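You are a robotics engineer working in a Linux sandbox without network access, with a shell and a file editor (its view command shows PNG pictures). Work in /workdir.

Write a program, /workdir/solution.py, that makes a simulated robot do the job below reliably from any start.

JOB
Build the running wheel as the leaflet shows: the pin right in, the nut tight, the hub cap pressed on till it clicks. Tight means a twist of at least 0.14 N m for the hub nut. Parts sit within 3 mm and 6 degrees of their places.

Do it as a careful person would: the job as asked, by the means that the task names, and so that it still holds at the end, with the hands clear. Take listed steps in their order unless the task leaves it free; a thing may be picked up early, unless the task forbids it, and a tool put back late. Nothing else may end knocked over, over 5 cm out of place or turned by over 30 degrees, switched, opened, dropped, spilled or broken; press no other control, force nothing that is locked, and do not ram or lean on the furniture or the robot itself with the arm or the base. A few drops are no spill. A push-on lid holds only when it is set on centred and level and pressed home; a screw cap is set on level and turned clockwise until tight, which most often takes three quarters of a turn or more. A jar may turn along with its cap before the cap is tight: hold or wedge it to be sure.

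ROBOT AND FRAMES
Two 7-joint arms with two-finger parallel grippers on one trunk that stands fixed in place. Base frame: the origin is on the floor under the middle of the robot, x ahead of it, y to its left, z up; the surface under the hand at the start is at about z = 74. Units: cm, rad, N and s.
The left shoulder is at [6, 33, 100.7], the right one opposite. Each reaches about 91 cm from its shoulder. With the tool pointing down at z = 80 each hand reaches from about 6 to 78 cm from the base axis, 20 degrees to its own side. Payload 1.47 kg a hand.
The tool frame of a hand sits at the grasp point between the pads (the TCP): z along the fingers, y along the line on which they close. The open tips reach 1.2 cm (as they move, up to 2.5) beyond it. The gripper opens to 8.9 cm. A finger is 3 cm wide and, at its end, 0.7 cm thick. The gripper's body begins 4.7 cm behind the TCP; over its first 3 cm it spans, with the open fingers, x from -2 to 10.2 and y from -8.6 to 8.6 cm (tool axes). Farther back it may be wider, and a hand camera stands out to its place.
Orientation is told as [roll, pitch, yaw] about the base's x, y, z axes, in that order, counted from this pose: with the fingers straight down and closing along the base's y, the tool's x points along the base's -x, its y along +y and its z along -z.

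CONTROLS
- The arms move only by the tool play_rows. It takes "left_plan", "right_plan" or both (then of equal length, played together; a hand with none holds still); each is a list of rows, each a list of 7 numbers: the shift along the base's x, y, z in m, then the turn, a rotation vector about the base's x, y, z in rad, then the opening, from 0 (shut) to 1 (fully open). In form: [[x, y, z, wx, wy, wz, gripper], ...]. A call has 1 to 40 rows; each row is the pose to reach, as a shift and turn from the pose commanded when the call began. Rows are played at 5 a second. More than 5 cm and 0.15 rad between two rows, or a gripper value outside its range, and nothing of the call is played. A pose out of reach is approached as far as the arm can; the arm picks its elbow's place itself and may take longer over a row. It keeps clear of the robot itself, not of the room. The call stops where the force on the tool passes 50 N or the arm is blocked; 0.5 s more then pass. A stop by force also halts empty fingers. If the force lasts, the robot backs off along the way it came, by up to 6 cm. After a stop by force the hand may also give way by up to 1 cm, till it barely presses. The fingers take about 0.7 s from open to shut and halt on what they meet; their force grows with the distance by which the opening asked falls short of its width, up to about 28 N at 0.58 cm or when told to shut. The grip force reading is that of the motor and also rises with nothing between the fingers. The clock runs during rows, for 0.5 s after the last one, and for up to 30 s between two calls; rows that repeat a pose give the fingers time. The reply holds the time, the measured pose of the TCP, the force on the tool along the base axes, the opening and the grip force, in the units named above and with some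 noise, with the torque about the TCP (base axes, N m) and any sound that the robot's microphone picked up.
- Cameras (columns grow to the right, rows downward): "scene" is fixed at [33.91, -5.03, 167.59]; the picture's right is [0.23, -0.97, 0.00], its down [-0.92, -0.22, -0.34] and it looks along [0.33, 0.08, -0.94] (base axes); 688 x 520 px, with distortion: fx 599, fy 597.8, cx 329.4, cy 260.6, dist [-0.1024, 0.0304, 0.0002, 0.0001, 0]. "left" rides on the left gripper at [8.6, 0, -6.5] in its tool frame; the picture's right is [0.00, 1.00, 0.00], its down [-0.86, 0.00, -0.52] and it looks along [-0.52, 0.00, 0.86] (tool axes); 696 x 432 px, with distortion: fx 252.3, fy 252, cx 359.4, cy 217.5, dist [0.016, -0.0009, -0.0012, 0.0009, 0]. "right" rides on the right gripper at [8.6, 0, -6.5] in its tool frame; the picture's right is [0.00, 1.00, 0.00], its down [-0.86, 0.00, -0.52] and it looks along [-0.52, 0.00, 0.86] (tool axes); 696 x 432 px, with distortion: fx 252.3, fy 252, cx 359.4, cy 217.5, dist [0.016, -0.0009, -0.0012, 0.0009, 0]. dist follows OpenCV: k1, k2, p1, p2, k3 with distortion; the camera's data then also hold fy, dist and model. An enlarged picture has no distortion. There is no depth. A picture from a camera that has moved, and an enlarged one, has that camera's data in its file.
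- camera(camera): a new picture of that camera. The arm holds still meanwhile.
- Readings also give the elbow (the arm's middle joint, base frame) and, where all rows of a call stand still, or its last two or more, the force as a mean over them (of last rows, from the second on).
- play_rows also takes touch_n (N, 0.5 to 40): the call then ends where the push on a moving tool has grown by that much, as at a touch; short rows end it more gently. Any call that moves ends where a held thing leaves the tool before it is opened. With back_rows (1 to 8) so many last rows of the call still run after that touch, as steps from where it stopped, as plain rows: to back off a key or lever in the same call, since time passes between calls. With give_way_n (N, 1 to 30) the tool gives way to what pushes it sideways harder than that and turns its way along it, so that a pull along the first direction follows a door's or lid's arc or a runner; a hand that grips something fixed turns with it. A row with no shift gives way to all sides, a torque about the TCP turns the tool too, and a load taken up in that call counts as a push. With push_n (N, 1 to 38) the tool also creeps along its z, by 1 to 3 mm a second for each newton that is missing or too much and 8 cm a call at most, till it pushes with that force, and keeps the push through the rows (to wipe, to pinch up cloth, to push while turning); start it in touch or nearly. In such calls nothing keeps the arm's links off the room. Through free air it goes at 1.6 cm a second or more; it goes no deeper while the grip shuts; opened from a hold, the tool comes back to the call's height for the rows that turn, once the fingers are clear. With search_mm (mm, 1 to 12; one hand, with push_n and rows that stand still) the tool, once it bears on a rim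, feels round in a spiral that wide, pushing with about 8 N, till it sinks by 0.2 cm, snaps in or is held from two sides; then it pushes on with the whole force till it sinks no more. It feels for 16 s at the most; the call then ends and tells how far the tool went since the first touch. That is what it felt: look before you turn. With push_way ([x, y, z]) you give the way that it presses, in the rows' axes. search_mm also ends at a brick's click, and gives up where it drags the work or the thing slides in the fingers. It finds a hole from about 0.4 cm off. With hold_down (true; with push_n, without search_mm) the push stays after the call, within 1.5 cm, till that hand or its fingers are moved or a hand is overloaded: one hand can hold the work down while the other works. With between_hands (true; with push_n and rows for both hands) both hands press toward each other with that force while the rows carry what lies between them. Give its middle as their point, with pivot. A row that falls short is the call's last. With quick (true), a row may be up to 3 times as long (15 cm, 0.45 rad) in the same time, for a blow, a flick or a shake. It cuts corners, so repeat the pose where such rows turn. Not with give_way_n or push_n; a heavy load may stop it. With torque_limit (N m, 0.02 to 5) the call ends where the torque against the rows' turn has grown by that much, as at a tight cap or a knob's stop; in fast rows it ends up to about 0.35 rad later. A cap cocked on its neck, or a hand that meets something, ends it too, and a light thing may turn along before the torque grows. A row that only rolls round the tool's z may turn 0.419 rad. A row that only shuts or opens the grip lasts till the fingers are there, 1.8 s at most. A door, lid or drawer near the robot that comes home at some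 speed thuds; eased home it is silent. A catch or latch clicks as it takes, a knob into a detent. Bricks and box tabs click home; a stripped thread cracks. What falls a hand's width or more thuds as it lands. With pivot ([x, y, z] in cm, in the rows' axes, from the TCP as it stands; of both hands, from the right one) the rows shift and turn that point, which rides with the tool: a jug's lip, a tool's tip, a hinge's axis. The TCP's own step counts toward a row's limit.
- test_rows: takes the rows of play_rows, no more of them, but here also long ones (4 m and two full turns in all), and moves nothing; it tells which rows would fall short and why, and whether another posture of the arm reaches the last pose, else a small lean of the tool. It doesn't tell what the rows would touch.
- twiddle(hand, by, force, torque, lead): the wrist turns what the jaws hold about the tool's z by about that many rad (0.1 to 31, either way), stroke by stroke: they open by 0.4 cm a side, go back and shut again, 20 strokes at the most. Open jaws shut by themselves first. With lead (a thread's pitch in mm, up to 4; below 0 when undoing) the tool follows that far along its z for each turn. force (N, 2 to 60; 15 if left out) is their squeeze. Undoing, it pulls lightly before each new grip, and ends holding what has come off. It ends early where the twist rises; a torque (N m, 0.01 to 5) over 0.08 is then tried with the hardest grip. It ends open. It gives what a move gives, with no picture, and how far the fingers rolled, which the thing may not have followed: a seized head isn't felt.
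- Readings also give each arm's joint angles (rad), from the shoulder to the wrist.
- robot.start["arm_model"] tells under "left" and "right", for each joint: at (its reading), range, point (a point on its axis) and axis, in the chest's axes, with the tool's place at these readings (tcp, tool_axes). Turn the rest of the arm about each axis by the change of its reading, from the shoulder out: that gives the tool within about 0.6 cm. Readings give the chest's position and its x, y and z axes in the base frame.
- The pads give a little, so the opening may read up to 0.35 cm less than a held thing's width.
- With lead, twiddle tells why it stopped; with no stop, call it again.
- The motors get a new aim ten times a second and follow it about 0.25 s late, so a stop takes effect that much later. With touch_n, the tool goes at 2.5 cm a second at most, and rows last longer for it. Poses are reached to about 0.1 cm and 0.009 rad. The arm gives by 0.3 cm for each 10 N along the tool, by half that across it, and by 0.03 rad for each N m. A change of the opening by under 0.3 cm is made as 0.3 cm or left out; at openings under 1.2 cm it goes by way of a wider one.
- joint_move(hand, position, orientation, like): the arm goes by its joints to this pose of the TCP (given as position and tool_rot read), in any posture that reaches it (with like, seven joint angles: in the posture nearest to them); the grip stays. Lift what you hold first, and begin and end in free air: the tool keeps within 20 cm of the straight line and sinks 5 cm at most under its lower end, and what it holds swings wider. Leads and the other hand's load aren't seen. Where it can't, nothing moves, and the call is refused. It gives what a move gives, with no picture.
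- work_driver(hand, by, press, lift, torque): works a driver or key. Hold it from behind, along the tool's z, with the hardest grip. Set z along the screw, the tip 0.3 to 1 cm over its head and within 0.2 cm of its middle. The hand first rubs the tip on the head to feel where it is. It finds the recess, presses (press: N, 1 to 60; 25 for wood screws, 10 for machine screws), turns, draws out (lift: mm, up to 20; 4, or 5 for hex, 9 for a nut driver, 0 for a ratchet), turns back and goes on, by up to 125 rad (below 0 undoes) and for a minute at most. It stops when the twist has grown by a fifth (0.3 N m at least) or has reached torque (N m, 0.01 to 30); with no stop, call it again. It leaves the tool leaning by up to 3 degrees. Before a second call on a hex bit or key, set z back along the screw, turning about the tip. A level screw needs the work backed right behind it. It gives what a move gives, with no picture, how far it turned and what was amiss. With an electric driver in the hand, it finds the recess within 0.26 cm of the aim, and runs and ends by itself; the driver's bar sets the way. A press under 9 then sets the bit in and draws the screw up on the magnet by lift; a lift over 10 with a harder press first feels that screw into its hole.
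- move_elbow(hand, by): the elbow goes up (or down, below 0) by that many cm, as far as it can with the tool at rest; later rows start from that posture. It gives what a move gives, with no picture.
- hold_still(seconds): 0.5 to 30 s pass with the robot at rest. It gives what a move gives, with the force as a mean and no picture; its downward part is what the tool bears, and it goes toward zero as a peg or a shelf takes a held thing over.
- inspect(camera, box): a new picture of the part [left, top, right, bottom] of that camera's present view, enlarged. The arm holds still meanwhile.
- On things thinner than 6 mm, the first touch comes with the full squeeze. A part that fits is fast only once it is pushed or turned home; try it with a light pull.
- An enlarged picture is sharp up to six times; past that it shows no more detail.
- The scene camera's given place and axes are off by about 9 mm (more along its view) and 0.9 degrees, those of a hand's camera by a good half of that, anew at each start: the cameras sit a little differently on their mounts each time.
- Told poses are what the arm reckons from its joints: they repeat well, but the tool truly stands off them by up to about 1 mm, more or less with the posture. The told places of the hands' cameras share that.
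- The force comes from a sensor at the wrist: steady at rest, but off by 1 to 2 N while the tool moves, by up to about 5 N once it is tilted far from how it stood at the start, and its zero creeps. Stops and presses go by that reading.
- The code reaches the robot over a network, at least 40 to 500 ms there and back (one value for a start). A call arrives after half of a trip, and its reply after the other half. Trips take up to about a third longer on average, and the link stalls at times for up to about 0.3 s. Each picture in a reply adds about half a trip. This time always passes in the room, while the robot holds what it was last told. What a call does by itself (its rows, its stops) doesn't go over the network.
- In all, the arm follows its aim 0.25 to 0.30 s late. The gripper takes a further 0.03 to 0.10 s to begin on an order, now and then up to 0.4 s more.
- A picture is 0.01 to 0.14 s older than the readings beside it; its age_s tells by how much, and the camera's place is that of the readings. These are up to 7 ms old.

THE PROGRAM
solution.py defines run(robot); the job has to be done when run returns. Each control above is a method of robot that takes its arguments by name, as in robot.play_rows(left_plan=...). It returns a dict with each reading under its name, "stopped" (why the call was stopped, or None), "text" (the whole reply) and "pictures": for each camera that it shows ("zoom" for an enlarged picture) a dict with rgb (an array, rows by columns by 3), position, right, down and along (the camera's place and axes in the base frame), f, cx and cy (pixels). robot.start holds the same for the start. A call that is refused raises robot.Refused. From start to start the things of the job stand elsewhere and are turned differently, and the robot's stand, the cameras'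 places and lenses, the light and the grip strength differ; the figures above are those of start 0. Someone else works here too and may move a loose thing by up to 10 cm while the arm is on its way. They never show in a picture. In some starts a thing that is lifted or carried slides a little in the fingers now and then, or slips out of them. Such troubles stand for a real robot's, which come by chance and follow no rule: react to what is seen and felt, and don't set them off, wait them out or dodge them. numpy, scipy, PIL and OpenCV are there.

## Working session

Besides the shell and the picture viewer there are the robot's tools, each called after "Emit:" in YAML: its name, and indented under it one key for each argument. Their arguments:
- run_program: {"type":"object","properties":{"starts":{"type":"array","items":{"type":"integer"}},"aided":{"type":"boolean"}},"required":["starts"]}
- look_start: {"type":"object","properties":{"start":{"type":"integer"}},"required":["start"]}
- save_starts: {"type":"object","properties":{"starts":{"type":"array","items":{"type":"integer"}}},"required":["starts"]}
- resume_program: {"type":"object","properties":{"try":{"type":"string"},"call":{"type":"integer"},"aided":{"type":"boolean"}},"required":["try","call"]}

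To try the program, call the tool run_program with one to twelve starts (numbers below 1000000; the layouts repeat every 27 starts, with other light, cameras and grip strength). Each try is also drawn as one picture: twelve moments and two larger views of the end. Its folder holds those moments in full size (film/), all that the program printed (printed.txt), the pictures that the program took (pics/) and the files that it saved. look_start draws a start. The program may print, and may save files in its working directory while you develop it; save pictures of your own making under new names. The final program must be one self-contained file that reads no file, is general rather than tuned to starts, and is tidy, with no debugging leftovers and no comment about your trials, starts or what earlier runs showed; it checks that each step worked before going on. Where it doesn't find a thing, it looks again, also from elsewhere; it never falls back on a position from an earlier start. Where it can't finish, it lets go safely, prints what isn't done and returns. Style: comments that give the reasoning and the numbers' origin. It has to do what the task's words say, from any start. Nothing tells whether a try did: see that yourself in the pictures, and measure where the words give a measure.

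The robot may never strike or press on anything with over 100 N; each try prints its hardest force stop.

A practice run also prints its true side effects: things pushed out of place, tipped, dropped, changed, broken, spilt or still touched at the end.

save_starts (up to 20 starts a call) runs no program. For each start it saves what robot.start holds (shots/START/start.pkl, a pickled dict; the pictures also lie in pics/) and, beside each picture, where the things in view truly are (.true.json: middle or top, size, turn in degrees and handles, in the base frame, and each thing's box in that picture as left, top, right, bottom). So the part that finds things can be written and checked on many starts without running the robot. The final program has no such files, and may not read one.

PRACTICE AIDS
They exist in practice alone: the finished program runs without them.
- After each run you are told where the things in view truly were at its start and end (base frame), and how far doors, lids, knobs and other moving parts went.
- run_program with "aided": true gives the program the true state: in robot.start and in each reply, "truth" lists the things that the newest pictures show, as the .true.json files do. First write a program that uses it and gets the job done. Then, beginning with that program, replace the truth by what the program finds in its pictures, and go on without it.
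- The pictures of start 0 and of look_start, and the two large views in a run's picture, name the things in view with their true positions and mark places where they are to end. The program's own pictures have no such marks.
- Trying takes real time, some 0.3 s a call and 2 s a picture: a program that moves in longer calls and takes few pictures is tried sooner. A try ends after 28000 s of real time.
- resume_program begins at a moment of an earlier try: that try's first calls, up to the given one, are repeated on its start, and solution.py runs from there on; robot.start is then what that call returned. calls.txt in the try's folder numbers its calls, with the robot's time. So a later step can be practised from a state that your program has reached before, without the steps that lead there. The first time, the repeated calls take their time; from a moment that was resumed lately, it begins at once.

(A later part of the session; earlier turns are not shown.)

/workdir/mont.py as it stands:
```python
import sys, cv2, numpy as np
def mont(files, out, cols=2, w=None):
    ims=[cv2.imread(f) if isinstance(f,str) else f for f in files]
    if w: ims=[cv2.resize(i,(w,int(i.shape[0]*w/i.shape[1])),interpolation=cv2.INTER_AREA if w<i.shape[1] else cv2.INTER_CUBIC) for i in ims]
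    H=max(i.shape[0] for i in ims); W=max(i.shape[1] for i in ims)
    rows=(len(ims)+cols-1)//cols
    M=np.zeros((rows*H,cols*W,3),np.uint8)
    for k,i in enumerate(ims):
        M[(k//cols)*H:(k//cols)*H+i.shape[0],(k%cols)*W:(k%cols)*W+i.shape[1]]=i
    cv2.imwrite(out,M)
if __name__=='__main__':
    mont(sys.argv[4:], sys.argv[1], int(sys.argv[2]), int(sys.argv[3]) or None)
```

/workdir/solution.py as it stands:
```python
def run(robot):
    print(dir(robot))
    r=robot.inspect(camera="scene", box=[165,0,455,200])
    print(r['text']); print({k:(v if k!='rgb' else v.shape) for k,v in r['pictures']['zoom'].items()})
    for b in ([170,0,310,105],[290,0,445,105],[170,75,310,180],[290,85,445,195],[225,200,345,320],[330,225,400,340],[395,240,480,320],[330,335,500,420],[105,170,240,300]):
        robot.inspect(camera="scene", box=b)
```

View /workdir/v/a.png

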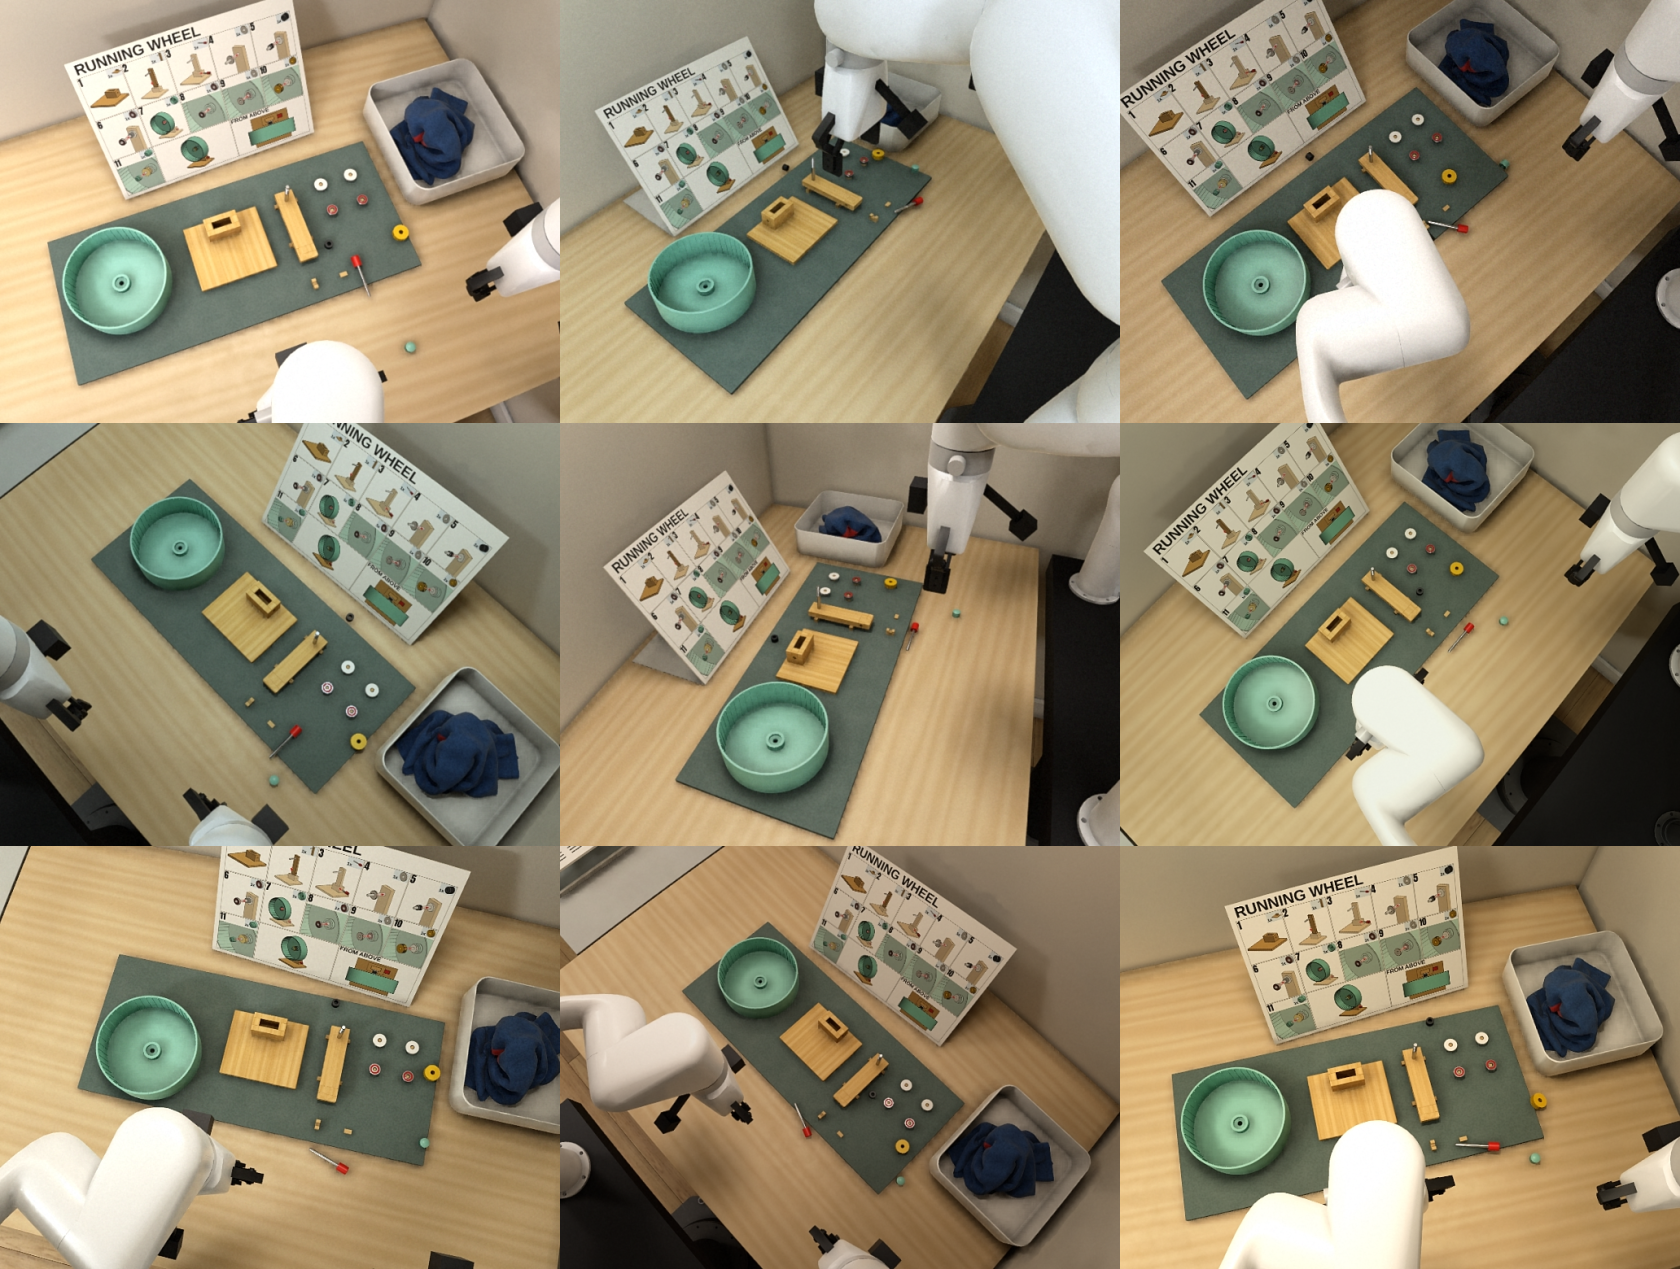

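View /workdir/runs/003_start0/film.png

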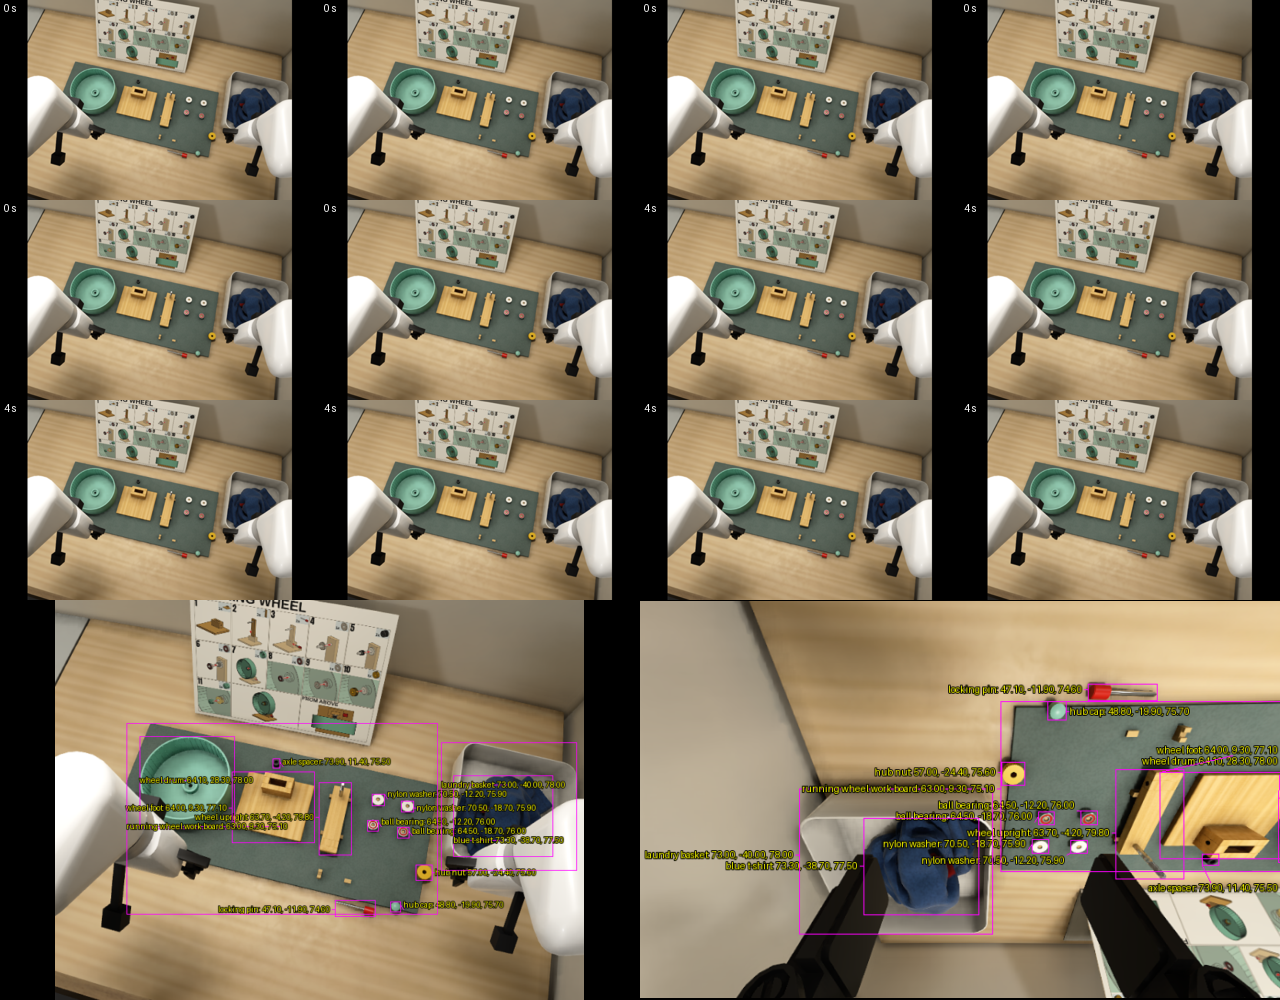

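```bash
cd /workdir; mkdir -p dev; cat > dev/base.py <<'E'
import numpy as np, cv2, time, pickle
from scipy.spatial.transform import Rotation as Rot
np.set_printoptions(precision=3, suppress=True, linewidth=160)
R0=np.diag([-1.,1,-1])
def rx(a): return Rot.from_euler('x',a,degrees=True).as_matrix()
def ry(a): return Rot.from_euler('y',a,degrees=True).as_matrix()
def rz(a): return Rot.from_euler('z',a,degrees=True).as_matrix()
class H:
    def __init__(s,robot,side):
        s.r=robot; s.side=side; s.upd(robot.start); s.g=min(1,s.op/8.88)
    def upd(s,r):
        if s.side+'_position' in r:
            s.p=np.array(r[s.side+'_position'],float); s.R=Rot.from_euler('xyz',r[s.side+'_tool_rot']).as_matrix()@R0
            s.op=r[s.side+'_opening']; s.F=np.array(r[s.side+'_wrist_force']); s.q=np.array(r[s.side+'_joint angles']); s.T=np.array(r[s.side+'_torque'])
        s.last=r
    def rows(s,p,R,g,v=4,w=.13):
        d=np.array(p,float)-s.p; rv=Rot.from_matrix(R@s.R.T).as_rotvec()
        n=int(max(1,np.ceil(np.linalg.norm(d)/v),np.ceil(np.linalg.norm(rv)/w)))
        return [[*map(float,d*k/n/100),*map(float,rv*k/n),float(g)] for k in range(1,n+1)]
    def go(s,p=None,R=None,g=None,v=4,w=.13,pad=0,**kw):
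        p=s.p if p is None else p; R=s.R if R is None else R
        if g is not None: s.g=g
        rows=s.rows(p,R,s.g,v,w); rows+= [rows[-1]]*pad
        r=s.r.play_rows(**{s.side+'_plan':rows[:40]},**kw); s.upd(r)
        print(s.side,'go',np.array(p),'->',s.p,'rot err',round(Rot.from_matrix(R@s.R.T).magnitude(),3),'F',s.F,'op',s.op,'q',s.q,r['stopped'])
        if len(rows)>40 and not r['stopped']: return s.go(p,R,g,v,w,pad,**kw)
        return r
    def jm(s,p,R,like=None):
        kw={} if like is None else dict(like=list(map(float,like)))
        r=s.r.joint_move(hand=s.side,position=list(map(float,p)),orientation=list(map(float,Rot.from_matrix(R@R0).as_euler('xyz'))),**kw); s.upd(r)
        print(s.side,'jm',s.p,s.q,r['stopped'])
        return r
    def cam(s):
        Rc=np.array([[0,1,0],[-.856,0,-.5171],[-.5171,0,.856]]).T
        return s.p+s.R@np.array([8.72,0,-6.42]), s.R@Rc
    def zoom(s,P,size):
        c,Rc=s.cam(); q=Rc.T@(np.array(P)-c); u=359.4+252.3*q[0]/q[2]; v=217.5+252*q[1]/q[2]; h=max(36,252*size/2/q[2]); w=h*696/432
        b=[int(max(0,u-w)),int(max(0,v-h)),int(min(696,u+w)),int(min(432,v+h))]
        r=s.r.inspect(camera=s.side,box=b); return r['pictures']['zoom']
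def truth(r,name): return [t for t in r['truth'] if t['name']==name]
E
cat > dev/e1.py <<'E'
def run(robot):
    R=H(robot,'right'); L=H(robot,'left')
    print(type(robot.start['truth']), str(robot.start['truth'])[:300])
    t=time.time()
    r=L.go([40,35,105],R0); print(r['text']); print(r.keys(), r['pictures'].keys(), time.time()-t)
    r=R.go([55,-15,95],R0)
    r=R.go([62,-15,86],R0)
    robot.camera(camera='right')
    R.zoom([64.5,-12.2,76],4); R.zoom([70.5,-12.2,76],4); R.zoom([57,-24.4,75.6],4); R.zoom([58,-4.2,76.6],7);R.zoom([69,-4.2,80],10)
    r=R.go(g=0,pad=3); print(r['text'])
    robot.camera(camera='right')
    R.zoom(R.p+[0,0,-1.5],5)
    r=R.go(g=0.27,pad=3)
    R.zoom(R.p+[0,0,-1.5],5)
    r=R.go([50,-10,92],R0)
    for yaw in (0,):
        t=time.time()
        r=R.go([52,9.3,90],ry(-80)@R0); print(time.time()-t)
        robot.camera(camera='right'); robot.camera(camera='scene'); robot.camera(camera='left')
E
cat dev/base.py dev/e1.py > solution.py
```

```text
(no output)
```

Emit:
run_program:
  starts: [0]
  aided: true

```text
start 0: the program ran to its end; ended at 18 s after 19 calls; force stops 0; side effects: none; picture: runs/004_start0/film.png
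truly, at the start (base frame, cm): wheel upright middle [63.7, -4.2, 79.8], turned -90.0 degrees; locking pin middle [47.1, -11.9, 74.6], turned -93.0 degrees; nylon washer middle [70.5, -12.2, 75.9], turned -90.0 degrees; nylon washer middle [70.5, -18.7, 75.9], turned -90.0 degrees; axle spacer middle [73.9, 11.4, 75.5], turned -72.0 degrees; ball bearing middle [64.5, -12.2, 76.0], turned -90.0 degrees; ball bearing middle [64.5, -18.7, 76.0], turned -90.0 degrees; wheel drum middle [64.1, 28.3, 78.0], turned -91.0 degrees; hub nut middle [57.0, -24.4, 75.6], turned -70.0 degrees; hub cap middle [48.8, -19.9, 75.7], turned 75.0 degrees; blue t-shirt middle [73.3, -38.7, 77.5], its own corners (two of the hem, then the upper outer ends) [[65.5, -39.4, 74.5], [72.7, -38.4, 74.5], [78.3, -48.8, 74.5], [67.9, -31.1, 74.5]], the middle of its top edge [81.8, -41.1, 74.9], 20% lying open; laundry basket middle [73.0, -40.0, 78.0], turned -90.0 degrees; wheel foot middle [64.0, 9.3, 77.1], turned -90.0 degrees; running wheel work board middle [63.0, 9.3, 75.1], turned -90.0 degrees
truly, at the end (base frame, cm): wheel upright middle [63.7, -4.2, 79.8], turned -90.0 degrees; locking pin middle [47.1, -11.9, 74.6], turned -93.0 degrees; nylon washer middle [70.5, -12.2, 75.9], turned -90.0 degrees; nylon washer middle [70.5, -18.7, 75.9], turned -90.0 degrees; axle spacer middle [73.9, 11.4, 75.5], turned -72.0 degrees; ball bearing middle [64.5, -12.2, 76.0], turned -90.0 degrees; ball bearing middle [64.5, -18.7, 76.0], turned -90.0 degrees; wheel drum middle [64.1, 28.3, 78.0], turned -91.0 degrees; hub nut middle [57.0, -24.4, 75.6], turned -70.0 degrees; hub cap middle [48.8, -19.9, 75.7], turned 75.0 degrees; running wheel work board middle [63.0, 9.3, 75.1], turned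 -90.0 degrees; wheel foot middle [64.0, 9.3, 77.1], turned -90.0 degrees; leaflet middle [92.7, 13.1, 87.3], turned -89.0 degrees
er_force: 0.0
right_joint angles: [1.471, -0.258, -1.292, 2.014, -0.265, 1.211, -2.857]
right_elbow: [10.39, -39.5, 129.42]
left joints allow a turn about the tool's z of: [1.222, -6.283]
chest position: [-0.0, 0.01, 100.7]
chest axes: [[1.0, 0.0, 0.0], [0.0, 1.0, 0.0], [0.0, 0.0, 1.0]]
dict_keys(['stopped', 'text', 'time', 'left_position', 'left_tool_rot', 'left_wrist_force', 'left_torque', 'left_opening', 'left_finger_force', 'left_joint angles', 'left_elbow', 'right_position', 'right_tool_rot', 'right_wrist_force', 'right_torque', 'right_opening', 'right_finger_force', 'right_joint angles', 'right_elbow', "left joints allow a turn about the tool's z of", 'chest position', 'chest axes', 'truth', 'pictures']) dict_keys([]) 1.5495641231536865
right go [ 55 -15  95] -> [ 54.94 -15.01  94.93] rot err 0.003 F [0.  0.1 0. ] op 8.88 q [ 2.44  -0.443 -1.922  1.845 -0.452  1.176 -2.471] None
right go [ 62 -15  86] -> [ 62.06 -14.92  86.06] rot err 0.003 F [0.2 0.2 0.5] op 8.88 q [ 2.723 -0.74  -2.192  1.635 -0.656  1.117 -2.435] None
right go [ 62.06 -14.92  86.06] -> [ 62.05 -15.02  86.  ] rot err 0.005 F [-0.2  0.  -0.1] op 0.0 q [ 2.719 -0.738 -2.19   1.641 -0.658  1.112 -2.433] None
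time: 9.8
left_position: [40.04, 34.91, 105.0]
left_tool_rot: [0.0, 0.0, 0.002]
left_wrist_force: [0.2, 0.3, -0.3]
left_mean force: [0.23, 0.29, -0.13]
left_torque: [-0.04, 0.04, 0.0]
left_opening: 8.88
left_finger_force: 0.1
left_joint angles: [0.482, -0.525, -0.419, 2.244, -0.209, 1.388, -2.988]
left_elbow: [-2.4, 39.82, 128.4]
right_position: [62.05, -15.02, 86.0]
right_tool_rot: [-0.001, -0.002, 0.0]
right_wrist_force: [-0.2, 0.0, -0.1]
right_mean force: [-0.05, 0.01, -0.11]
right_torque: [-0.01, -0.02, 0.0]
right_opening: 0.0
right_finger_force: 18.9
right_joint angles: [2.719, -0.738, -2.19, 1.641, -0.658, 1.112, -2.433]
right_elbow: [27.79, -38.09, 120.31]
right joints allow a turn about the tool's z of: [5.585, -0.698]
chest position: [-0.0, 0.01, 100.7]
chest axes: [[1.0, 0.0, 0.0], [0.0, 1.0, 0.0], [0.0, 0.0, 1.0]]
right go [ 62.05 -15.02  86.  ] -> [ 62.05 -15.02  86.  ] rot err 0.0 F [ 0.   0.1 -0.1] op 2.4 q [ 2.719 -0.738 -2.19   1.641 -0.658  1.112 -2.433] None
right go [ 50 -10  92] -> [49.94 -9.98 92.  ] rot err 0.002 F [-0.1  0.2 -0.1] op 2.4 q [ 2.47  -0.384 -1.876  2.002 -0.422  1.058 -2.351] None
right go [52.   9.3 90. ] -> [52.06  9.27 90.08] rot err 0.007 F [-0.1 -0.2  0.7] op 2.4 q [ 3.058 -1.23  -1.813  2.142 -2.639  1.873 -1.103] None
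1.6531410217285156
```

```bash
cd /workdir; head -5 runs/004_start0/printed.txt | cut -c1-400; ls runs/004_start0/pics/*.png; python3 mont.py v/a.png 3 0 $(ls runs/004_start0/pics/*.png | tail -n +4)
```

```text
<class 'list'> [{'name': 'wheel upright', 'centre': [63.7, -4.2, 79.8], 'size': [3.6, 14.6, 7.8], 'yaw': -90.0, 'tilt': 0, 'foot_top_z': [75.9, 83.7]}, {'name': 'locking pin', 'centre': [47.1, -11.9, 74.6], 'size': [8.2, 1.6, 1.6], 'yaw': -93.0, 'tilt': 5, 'foot_top_z': [73.5, 75.7]}, {'name': 'nylon washer', 'cen
left go [ 40  35 105] -> [ 39.99  34.93 105.03] rot err 0.002 F [0.  0.3 0. ] op 8.88 q [ 0.482 -0.529 -0.419  2.246 -0.211  1.389 -2.988] None
time: 2.5
left_position: [39.99, 34.93, 105.03]
left_tool_rot: [0.0, 0.0, 0.002]
runs/004_start0/pics/000_left.png
runs/004_start0/pics/000_right.png
runs/004_start0/pics/000_scene.png
runs/004_start0/pics/005_right.png
runs/004_start0/pics/006_zoom.png
runs/004_start0/pics/007_zoom.png
runs/004_start0/pics/008_zoom.png
runs/004_start0/pics/009_zoom.png
runs/004_start0/pics/010_zoom.png
runs/004_start0/pics/012_right.png
runs/004_start0/pics/013_zoom.png
runs/004_start0/pics/016_zoom.png
runs/004_start0/pics/020_right.png
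runs/004_start0/pics/021_scene.png
runs/004_start0/pics/022_left.png
```

View /workdir/v/a.png

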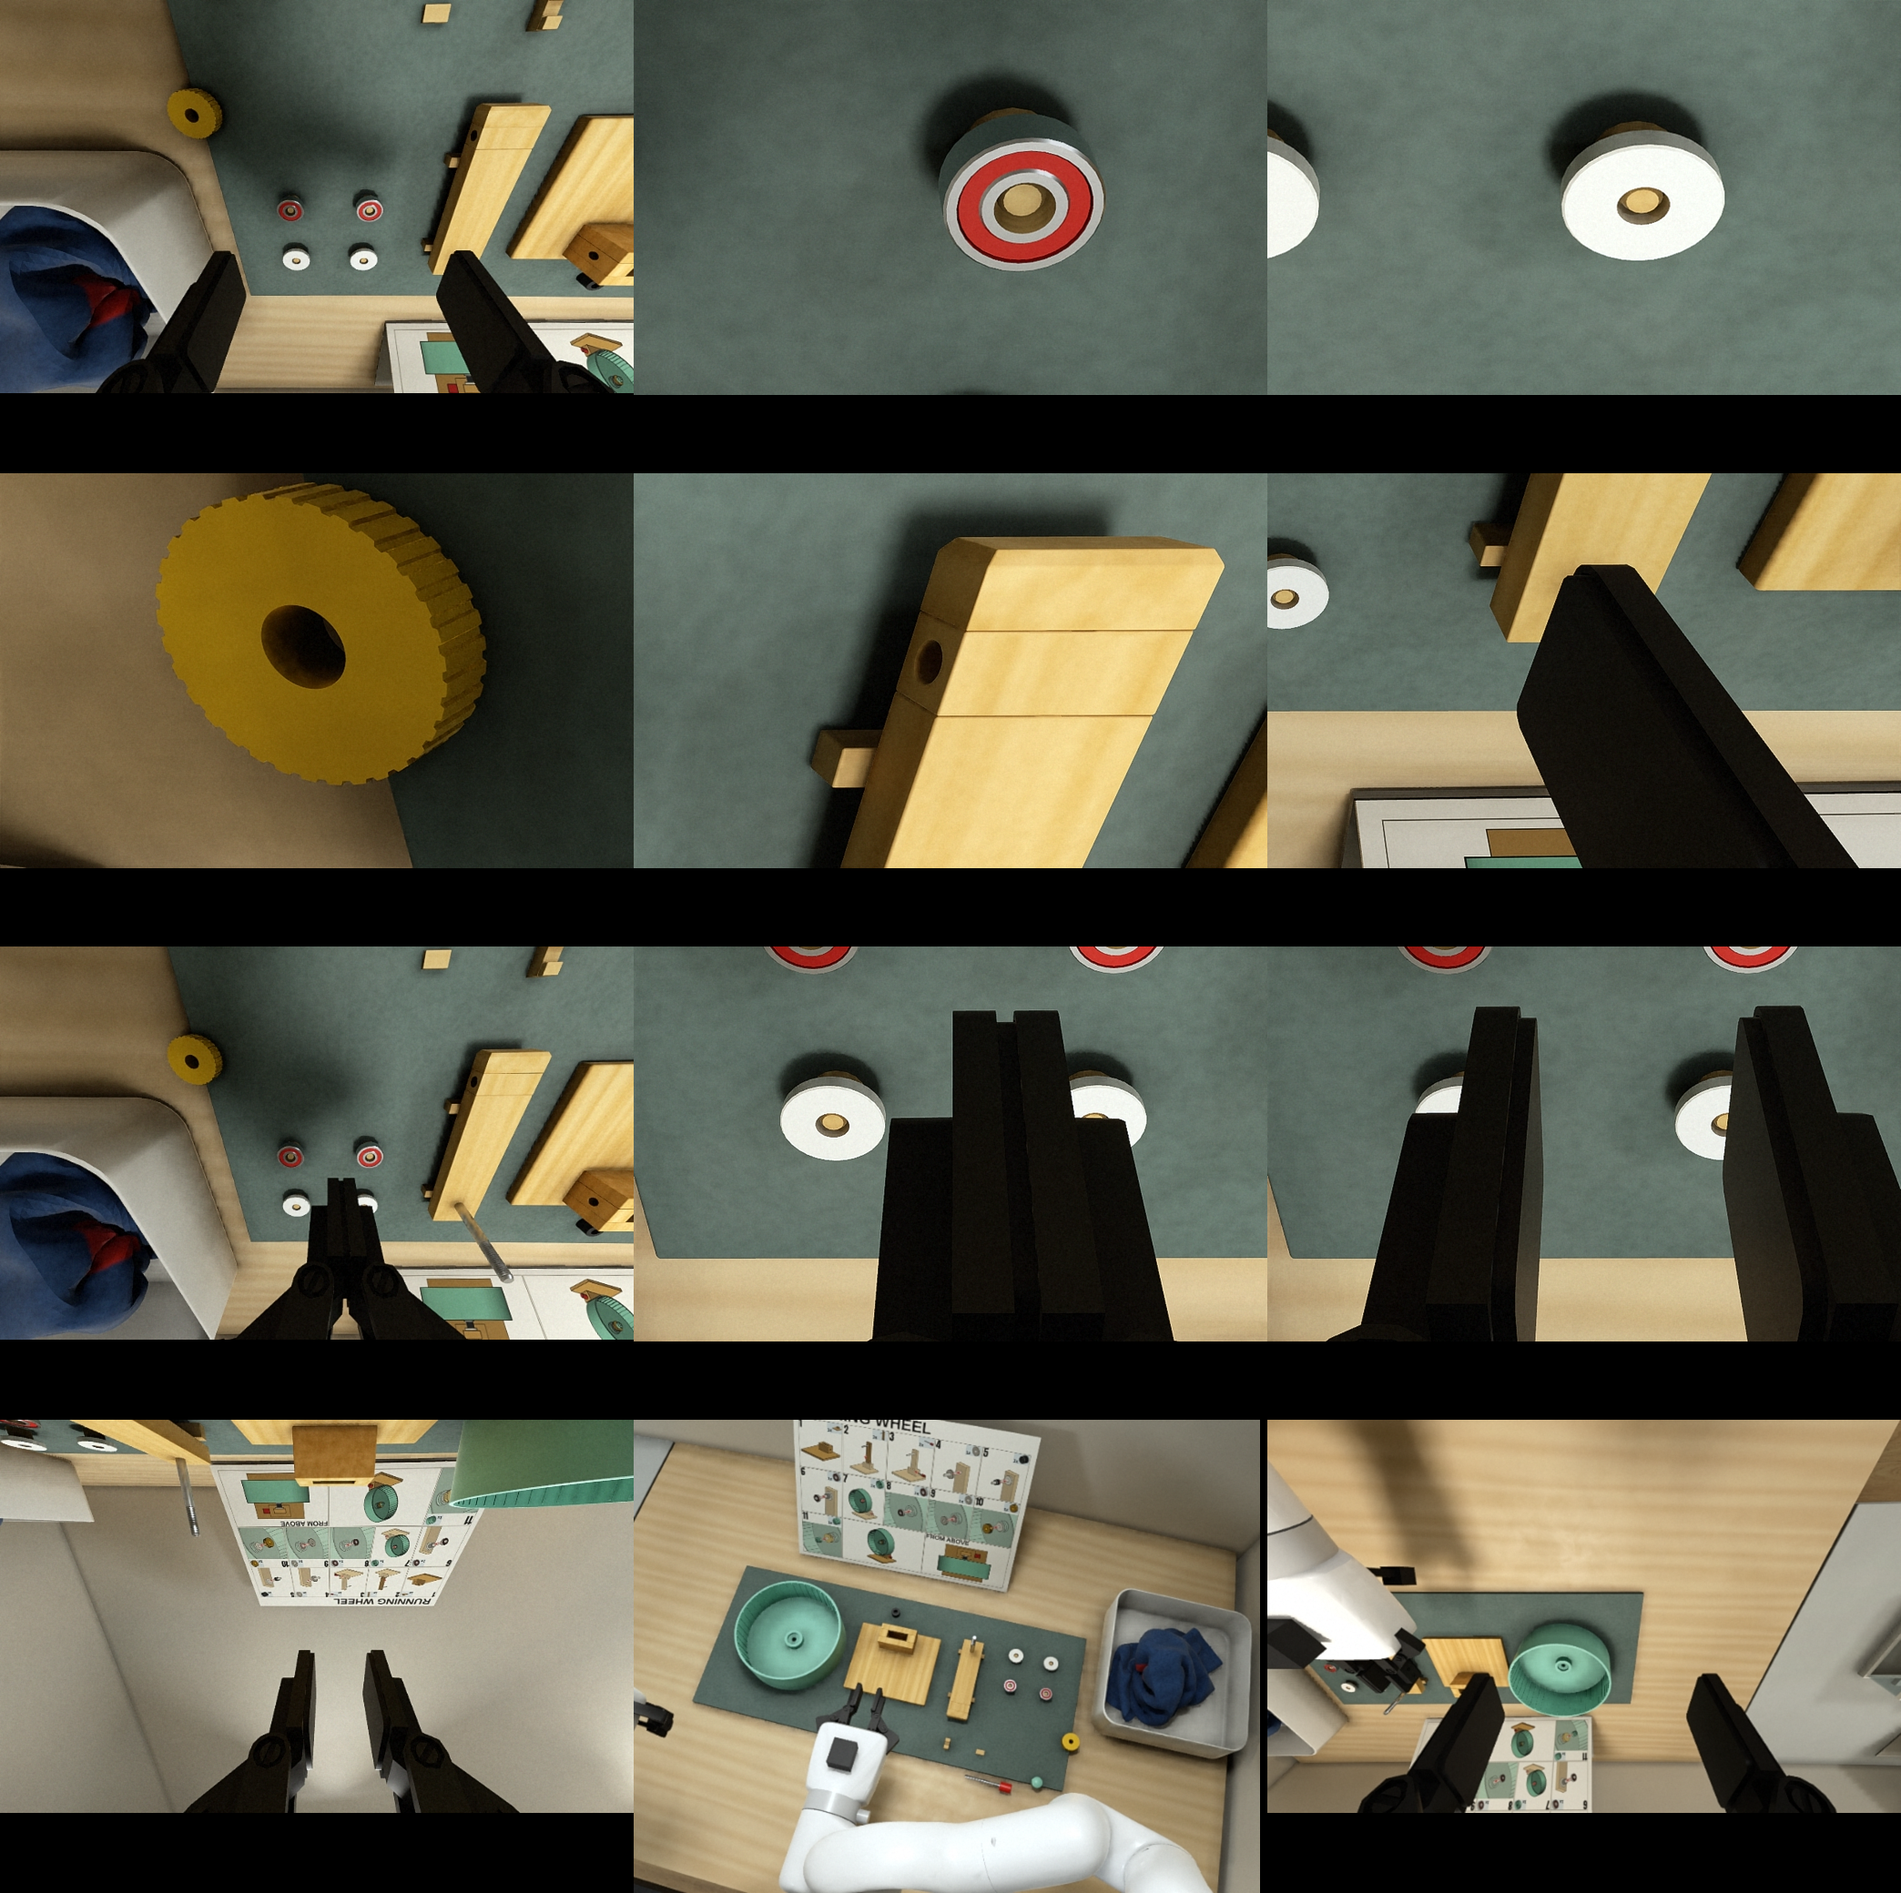

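```bash
cd /workdir; cat > dev/e1.py <<'E'
def run(robot):
    R=H(robot,'right'); L=H(robot,'left')
    print(robot.start['pictures']['left']['position'], L.p)
    # right hand points down, closing along y; left camera looks at it from the left
    R.go([45,-10,100],R0,g=0)
    Rl=rx(-90)@R0      # tool z -> -y
    L.go([45,25,100],Rl,g=1)
    L.go([45,14,100],Rl)
    robot.camera(camera='left'); L.zoom(R.p,8)
    L.go([40,30,105],R0)
    L.go([64,28.3,88],R0)
    L.zoom([64.1,28.3,77],5)
    R.go([55,-10,95],R0)
    L.go([45,35,100],R0)
    R.go([56,-4.2,88],ry(-45)@R0,g=1)
    R.zoom([69,-4.2,80],9)
    R.go([60,5,88],rz(45)@ry(-30)@R0,g=1)
    R.zoom([67,9.3,78],7)
    R.go([55,-10,95],R0)
    R.go([50,-15,81],R0)
    R.zoom([48.8,-19.9,75.7],3); R.zoom([47.1,-11.9,74.6],6)
E
cat dev/base.py dev/e1.py > solution.py
```

```text
(no output)
```

Emit:
run_program:
  starts: [0]

```text
start 0: the program ran to its end; ended at 27 s after 18 calls; force stops 0; side effects: none; picture: runs/005_start0/film.png
truly, at the start (base frame, cm): wheel upright middle [63.7, -4.2, 79.8], turned -90.0 degrees; locking pin middle [47.1, -11.9, 74.6], turned -93.0 degrees; nylon washer middle [70.5, -12.2, 75.9], turned -90.0 degrees; nylon washer middle [70.5, -18.7, 75.9], turned -90.0 degrees; axle spacer middle [73.9, 11.4, 75.5], turned -72.0 degrees; ball bearing middle [64.5, -12.2, 76.0], turned -90.0 degrees; ball bearing middle [64.5, -18.7, 76.0], turned -90.0 degrees; wheel drum middle [64.1, 28.3, 78.0], turned -91.0 degrees; hub nut middle [57.0, -24.4, 75.6], turned -70.0 degrees; hub cap middle [48.8, -19.9, 75.7], turned 75.0 degrees; blue t-shirt middle [73.3, -38.7, 77.5], its own corners (two of the hem, then the upper outer ends) [[65.5, -39.4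, 74.5], [72.7, -38.4, 74.5], [78.3, -48.8, 74.5], [67.9, -31.1, 74.5]], the middle of its top edge [81.8, -41.1, 74.9], 20% lying open; laundry basket middle [73.0, -40.0, 78.0], turned -90.0 degrees; wheel foot middle [64.0, 9.3, 77.1], turned -90.0 degrees; running wheel work board middle [63.0, 9.3, 75.1], turned -90.0 degrees
truly, at the end (base frame, cm): wheel upright middle [63.7, -4.2, 79.8], turned -90.0 degrees; locking pin middle [47.1, -11.9, 74.6], turned -93.0 degrees; nylon washer middle [70.5, -12.2, 75.9], turned -90.0 degrees; nylon washer middle [70.5, -18.7, 75.9], turned -90.0 degrees; axle spacer middle [73.9, 11.4, 75.5], turned -72.0 degrees; ball bearing middle [64.5, -12.2, 76.0], turned -90.0 degrees; ball bearing middle [64.5, -18.7, 76.0], turned -90.0 degrees; wheel drum middle [64.1, 28.3, 78.0], turned -91.0 degrees; hub nut middle [57.0, -24.4, 75.6], turned -70.0 degrees; hub cap middle [48.8, -19.9, 75.7], turned 75.0 degrees; running wheel work board middle [63.0, 9.3, 75.1], turned -90.0 degrees; wheel foot middle [64.0, 9.3, 77.1], turned -90.0 degrees; blue t-shirt middle [73.3, -38.7, 77.5], its own corners (two of the hem, then the upper outer ends) [[65.5, -39.4, 74.5], [72.7, -38.4, 74.5], [78.3, -48.8, 74.5], [67.9, -31.1, 74.5]], the middle of its top edge [81.8, -41.1, 74.9], 20% lying open; laundry basket middle [73.0, -40.0, 78.0], turned -90.0 degrees
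[ 33.87  18.1  111.84] [ 42.59  18.05 105.41]
right go [ 45 -10 100] -> [ 45.01 -10.04 100.01] rot err 0.005 F [ 0.4 -0.2  0.1] op 0.0 q [ 1.55  -0.141 -0.967  2.032 -0.129  1.192 -2.505] None
left go [ 45  25 100] -> [ 45.03  24.99 100.  ] rot err 0.006 F [0.4 0.9 0.8] op 8.88 q [ 1.354 -1.677 -1.583  2.389 -0.124  0.974 -3.063] None
left go [ 45  14 100] -> [ 45.    14.01 100.02] rot err 0.006 F [0.  0.3 0.5] op 8.88 q [ 1.574 -1.709 -1.602  2.522 -0.246  0.627 -2.972] None
left go [ 40  30 105] -> [ 39.97  30.   105.05] rot err 0.004 F [0.3 0.5 0.1] op 8.88 q [ 1.276 -0.815 -0.815  2.21  -0.557  1.562 -2.487] None
left go [64.  28.3 88. ] -> [64.06 28.3  88.03] rot err 0.006 F [-0.2  1.3  1.2] op 8.88 q [ 2.374 -0.819 -1.99   1.63  -0.785  1.23  -2.595] None
right go [ 55 -10  95] -> [54.99 -9.98 94.91] rot err 0.009 F [-0.1  0.1  0.1] op 0.0 q [ 1.292  0.431 -1.007  1.751  0.391  1.189 -2.969] None
left go [ 45  35 100] -> [44.92 35.03 99.87] rot err 0.008 F [0.1 0.5 0.2] op 8.88 q [ 1.246 -0.695 -1.033  2.211 -0.6    1.37  -2.677] None
right go [56.  -4.2 88. ] -> [56.04 -4.22 88.1 ] rot err 0.003 F [-0.2 -0.1  0.5] op 8.88 q [ 1.754  0.628 -1.129  2.327  0.278 -0.056 -2.546] None
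right go [60  5 88] -> [59.96  5.12 88.07] rot err 0.004 F [-0.1 -0.4 -0.1] op 8.88 q [ 0.098  0.529  0.527  1.89  -0.398  0.29  -3.079] None
right go [ 55 -10  95] -> [ 54.97 -10.15  94.87] rot err 0.003 F [-0.4 -0.2  0.1] op 8.88 q [-0.056  0.288  0.553  1.777 -0.166  1.126 -2.59 ] None
right go [ 50 -15  81] -> [ 50.04 -14.92  80.98] rot err 0.008 F [-0.4 -0.1  0. ] op 8.88 q [-0.115  0.297  0.508  2.208 -0.218  0.681 -2.601] None
```

```bash
cd /workdir; d=$(ls -d runs/* | tail -1); python3 mont.py v/a.png 3 560 $(ls $d/pics/*.png | tail -n +4); ls $d/pics/*.png
```

```text
runs/005_start0/pics/000_left.png
runs/005_start0/pics/000_right.png
runs/005_start0/pics/000_scene.png
runs/005_start0/pics/005_left.png
runs/005_start0/pics/006_zoom.png
runs/005_start0/pics/010_zoom.png
runs/005_start0/pics/015_zoom.png
runs/005_start0/pics/017_zoom.png
runs/005_start0/pics/021_zoom.png
runs/005_start0/pics/022_zoom.png
```

View /workdir/v/a.png

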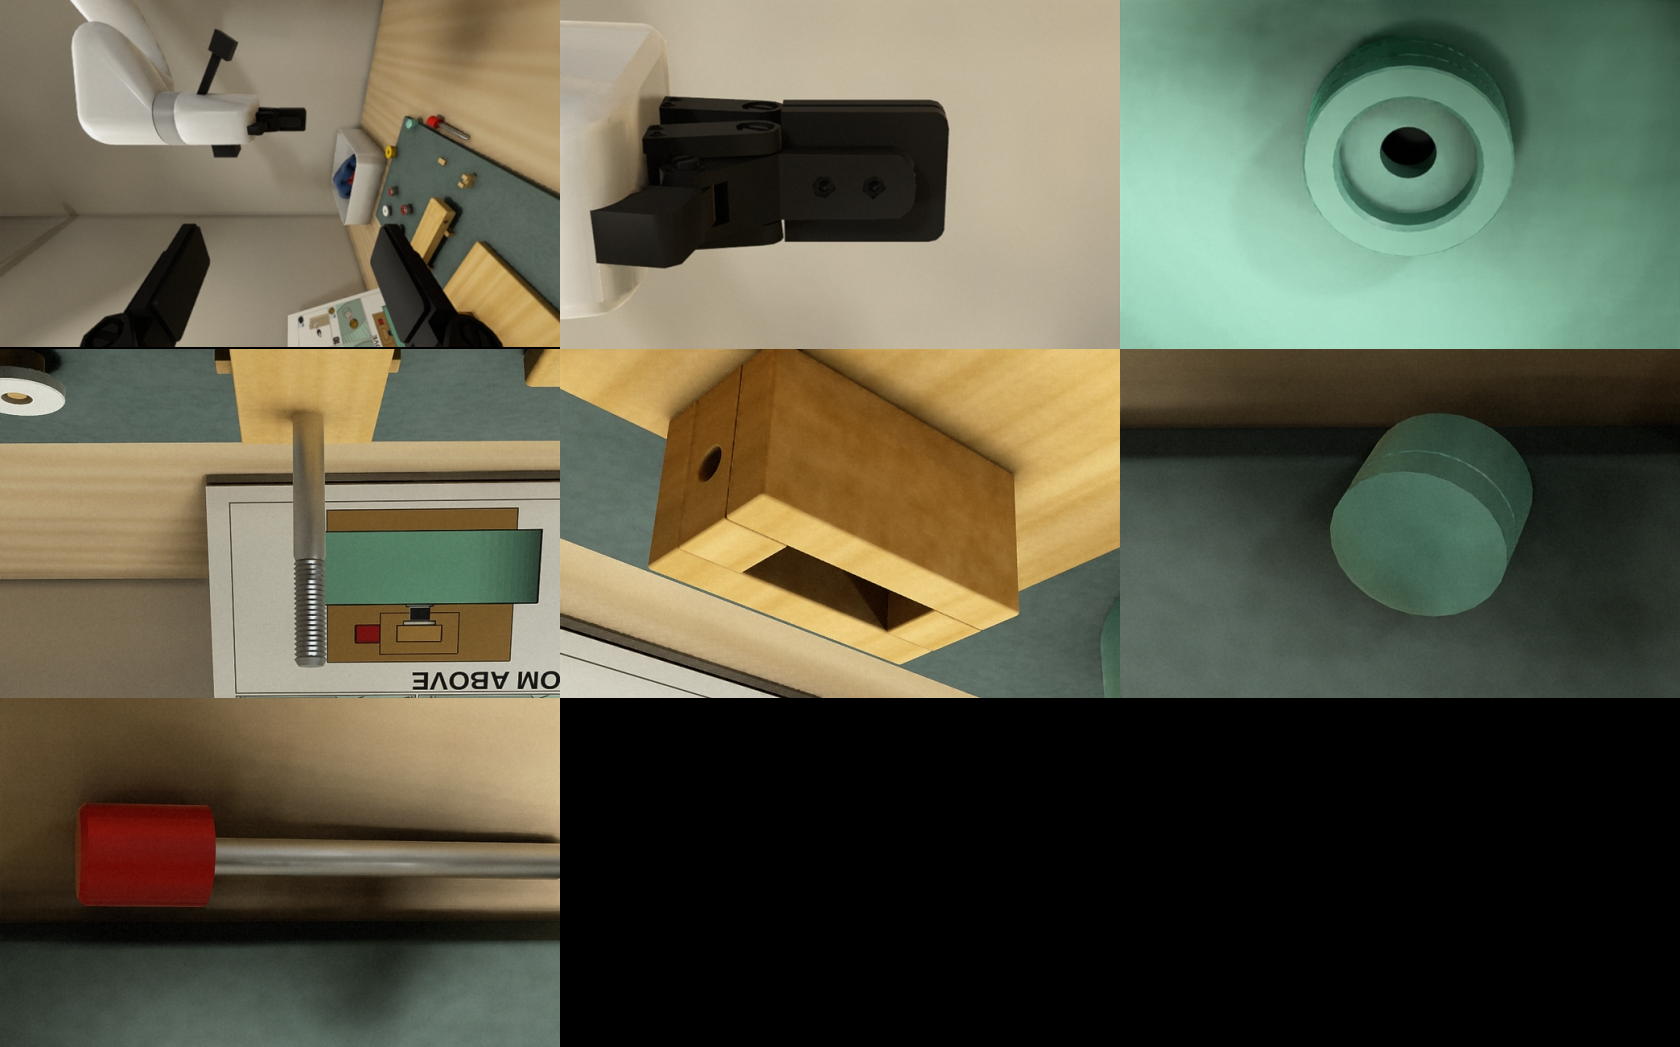

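```bash
cd /workdir; cat > dev/e1.py <<'E'
def run(robot):
    R=H(robot,'right'); L=H(robot,'left')
    for g in (0,0.18,0.3,0.6):
        R.go([54,-17,80],R0,g=g,pad=2)
        r=R.go([54,-17,75.5],v=.2,touch_n=2); print(r['text'].split('\n')[0:2])
        r=robot.hold_still(seconds=.5); R.upd(r); print('TIP',g,R.op,R.p,R.F)
    R.go([54,-17,85],R0,g=0)
    R.go([45,-25,100],R0,g=0)
    L.go([61,9.3,90],R0,g=0)
    L.go([61,9.3,80],R0)
    r=L.go([61,9.3,77],v=.2,touch_n=2)
    r=robot.hold_still(seconds=.5); L.upd(r); print('PLATE',L.p,L.F)
    L.go([61,9.3,80],R0)
    r=L.go([66,9.3,80],v=.2,touch_n=12); print(r['text'])
    r=robot.hold_still(seconds=.5); L.upd(r); print('PUSH',L.p,L.F)
    L.go([61,9.3,80],R0)
    L.go([55,15,95],R0)
E
cat dev/base.py dev/e1.py > solution.py
```

```text
(no output)
```

Emit:
run_program:
  starts: [0]
  aided: true

```text
start 0: the program ran to its end; ended at 51 s after 23 calls; force stops 0; side effects: none; picture: runs/006_start0/film.png
truly, at the start (base frame, cm): wheel upright middle [63.7, -4.2, 79.8], turned -90.0 degrees; locking pin middle [47.1, -11.9, 74.6], turned -93.0 degrees; nylon washer middle [70.5, -12.2, 75.9], turned -90.0 degrees; nylon washer middle [70.5, -18.7, 75.9], turned -90.0 degrees; axle spacer middle [73.9, 11.4, 75.5], turned -72.0 degrees; ball bearing middle [64.5, -12.2, 76.0], turned -90.0 degrees; ball bearing middle [64.5, -18.7, 76.0], turned -90.0 degrees; wheel drum middle [64.1, 28.3, 78.0], turned -91.0 degrees; hub nut middle [57.0, -24.4, 75.6], turned -70.0 degrees; hub cap middle [48.8, -19.9, 75.7], turned 75.0 degrees; blue t-shirt middle [73.3, -38.7, 77.5], its own corners (two of the hem, then the upper outer ends) [[65.5, -39.4, 74.5], [72.7, -38.4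, 74.5], [78.3, -48.8, 74.5], [67.9, -31.1, 74.5]], the middle of its top edge [81.8, -41.1, 74.9], 20% lying open; laundry basket middle [73.0, -40.0, 78.0], turned -90.0 degrees; wheel foot middle [64.0, 9.3, 77.1], turned -90.0 degrees; running wheel work board middle [63.0, 9.3, 75.1], turned -90.0 degrees
truly, at the end (base frame, cm): wheel upright middle [63.7, -4.2, 79.8], turned -90.0 degrees; locking pin middle [47.1, -11.9, 74.6], turned -93.0 degrees; nylon washer middle [70.5, -12.2, 75.9], turned -90.0 degrees; nylon washer middle [70.5, -18.7, 75.9], turned -90.0 degrees; axle spacer middle [73.9, 11.4, 75.5], turned -72.0 degrees; ball bearing middle [64.5, -12.2, 76.0], turned -90.0 degrees; ball bearing middle [64.5, -18.7, 76.0], turned -90.0 degrees; wheel drum middle [64.1, 28.3, 78.0], turned -91.0 degrees; hub nut middle [57.0, -24.4, 75.6], turned -70.0 degrees; hub cap middle [48.8, -19.9, 75.7], turned 75.0 degrees; running wheel work board middle [63.0, 9.3, 75.1], turned -90.0 degrees; wheel foot middle [65.3, 9.3, 77.1], turned -90.0 degrees; blue t-shirt middle [73.3, -38.7, 77.5], its own corners (two of the hem, then the upper outer ends) [[65.5, -39.4, 74.5], [72.7, -38.4, 74.5], [78.3, -48.8, 74.5], [67.9, -31.1, 74.5]], the middle of its top edge [81.8, -41.1, 74.9], 20% lying open; laundry basket middle [73.0, -40.0, 78.0], turned -90.0 degrees; leaflet middle [92.7, 13.1, 87.3], turned -89.0 degrees
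 0.6 5.28 [ 53.98 -16.97  77.15] [ 0.  -0.1  0.6]
right go [ 54 -17  85] -> [ 53.99 -17.04  85.01] rot err 0.002 F [ 0.  -0.3 -0.1] op 0.0 q [ 2.417 -0.586 -1.981  2.025 -0.661  0.972 -2.361] None
right go [ 45 -25 100] -> [ 48.31 -21.74  94.58] rot err 0.02 F [0.1 0.1 0. ] op 0.0 q [ 1.648 -0.367 -1.279  2.194 -0.414  1.082 -2.559] stopped in row 5 (right hand): the arm was blocked (forearm on something outside); the commanded pose is now the measured one
left go [61.   9.3 90. ] -> [60.99  9.23 90.13] rot err 0.003 F [0.1 0.2 0.3] op 0.0 q [ 0.564  0.497 -0.194  1.567  0.106  1.086 -2.801] None
left go [61.   9.3 80. ] -> [61.01  9.22 79.95] rot err 0.003 F [-0.3  0.2  0.1] op 0.0 q [ 0.564  0.635 -0.187  1.662  0.148  0.859 -2.829] None
left go [61.   9.3 77. ] -> [61.03  9.33 78.33] rot err 0.0 F [-0.5  0.8  1.6] op 0.0 q [ 0.555  0.663 -0.178  1.667  0.15   0.826 -2.831] stopped in row 10 (left hand): the force on the tool changed by as much as was asked; the commanded pose now lies on the row's line, as far along as the tool got
PLATE [61.03  9.33 78.33] [-0.2  0.2  0.1]
left go [61.   9.3 80. ] -> [60.95  9.4  79.98] rot err 0.005 F [0.4 0.4 0.5] op 0.0 q [ 0.559  0.632 -0.182  1.667  0.134  0.857 -2.819] None
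left go [66.   9.3 80. ] -> [66.03  9.22 80.01] rot err 0.002 F [-1.8  0.2  1.2] op 0.0 q [ 0.496  0.791 -0.162  1.391  0.133  0.972 -2.838] None
time: 46.9
left_position: [66.03, 9.22, 80.01]
left_tool_rot: [0.005, -0.002, -0.002]
left_wrist_force: [-1.8, 0.2, 1.2]
left_torque: [-0.06, 0.0, -0.01]
left_opening: 0.0
left_finger_force: 22.0
left_joint angles: [0.496, 0.791, -0.162, 1.391, 0.133, 0.972, -2.838]
left_elbow: [27.89, 22.08, 117.6]
right_position: [48.31, -21.74, 94.59]
right_tool_rot: [-0.005, -0.018, 0.004]
right_wrist_force: [-0.1, -0.1, 0.1]
right_torque: [0.02, -0.01, 0.0]
right_opening: 0.0
right_finger_force: 23.1
right_joint angles: [1.646, -0.368, -1.279, 2.194, -0.414, 1.082, -2.559]
right_elbow: [11.68, -41.69, 128.61]
left joints allow a turn about the tool's z of: [0.524, -6.283]
chest position: [-0.0, 0.01, 100.7]
chest axes: [[1.0, 0.0, 0.0001], [0.0, 1.0, 0.0], [-0.0001, 0.0, 1.0]]
stops so far: 1
PUSH [66.03  9.22 80.01] [-0.9  0.2  0.6]
left go [61.   9.3 80. ] -> [60.95  9.31 79.99] rot err 0.004 F [0.2 0.7 0.2] op 0.0 q [ 0.536  0.634 -0.154  1.658  0.119  0.864 -2.808] None
left go [55 15 95] -> [55.   15.   94.95] rot err 0.002 F [-0.2  0.1 -0.4] op 0.0 q [ 0.552  0.188 -0.215  1.866  0.045  1.089 -2.82 ] None
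```

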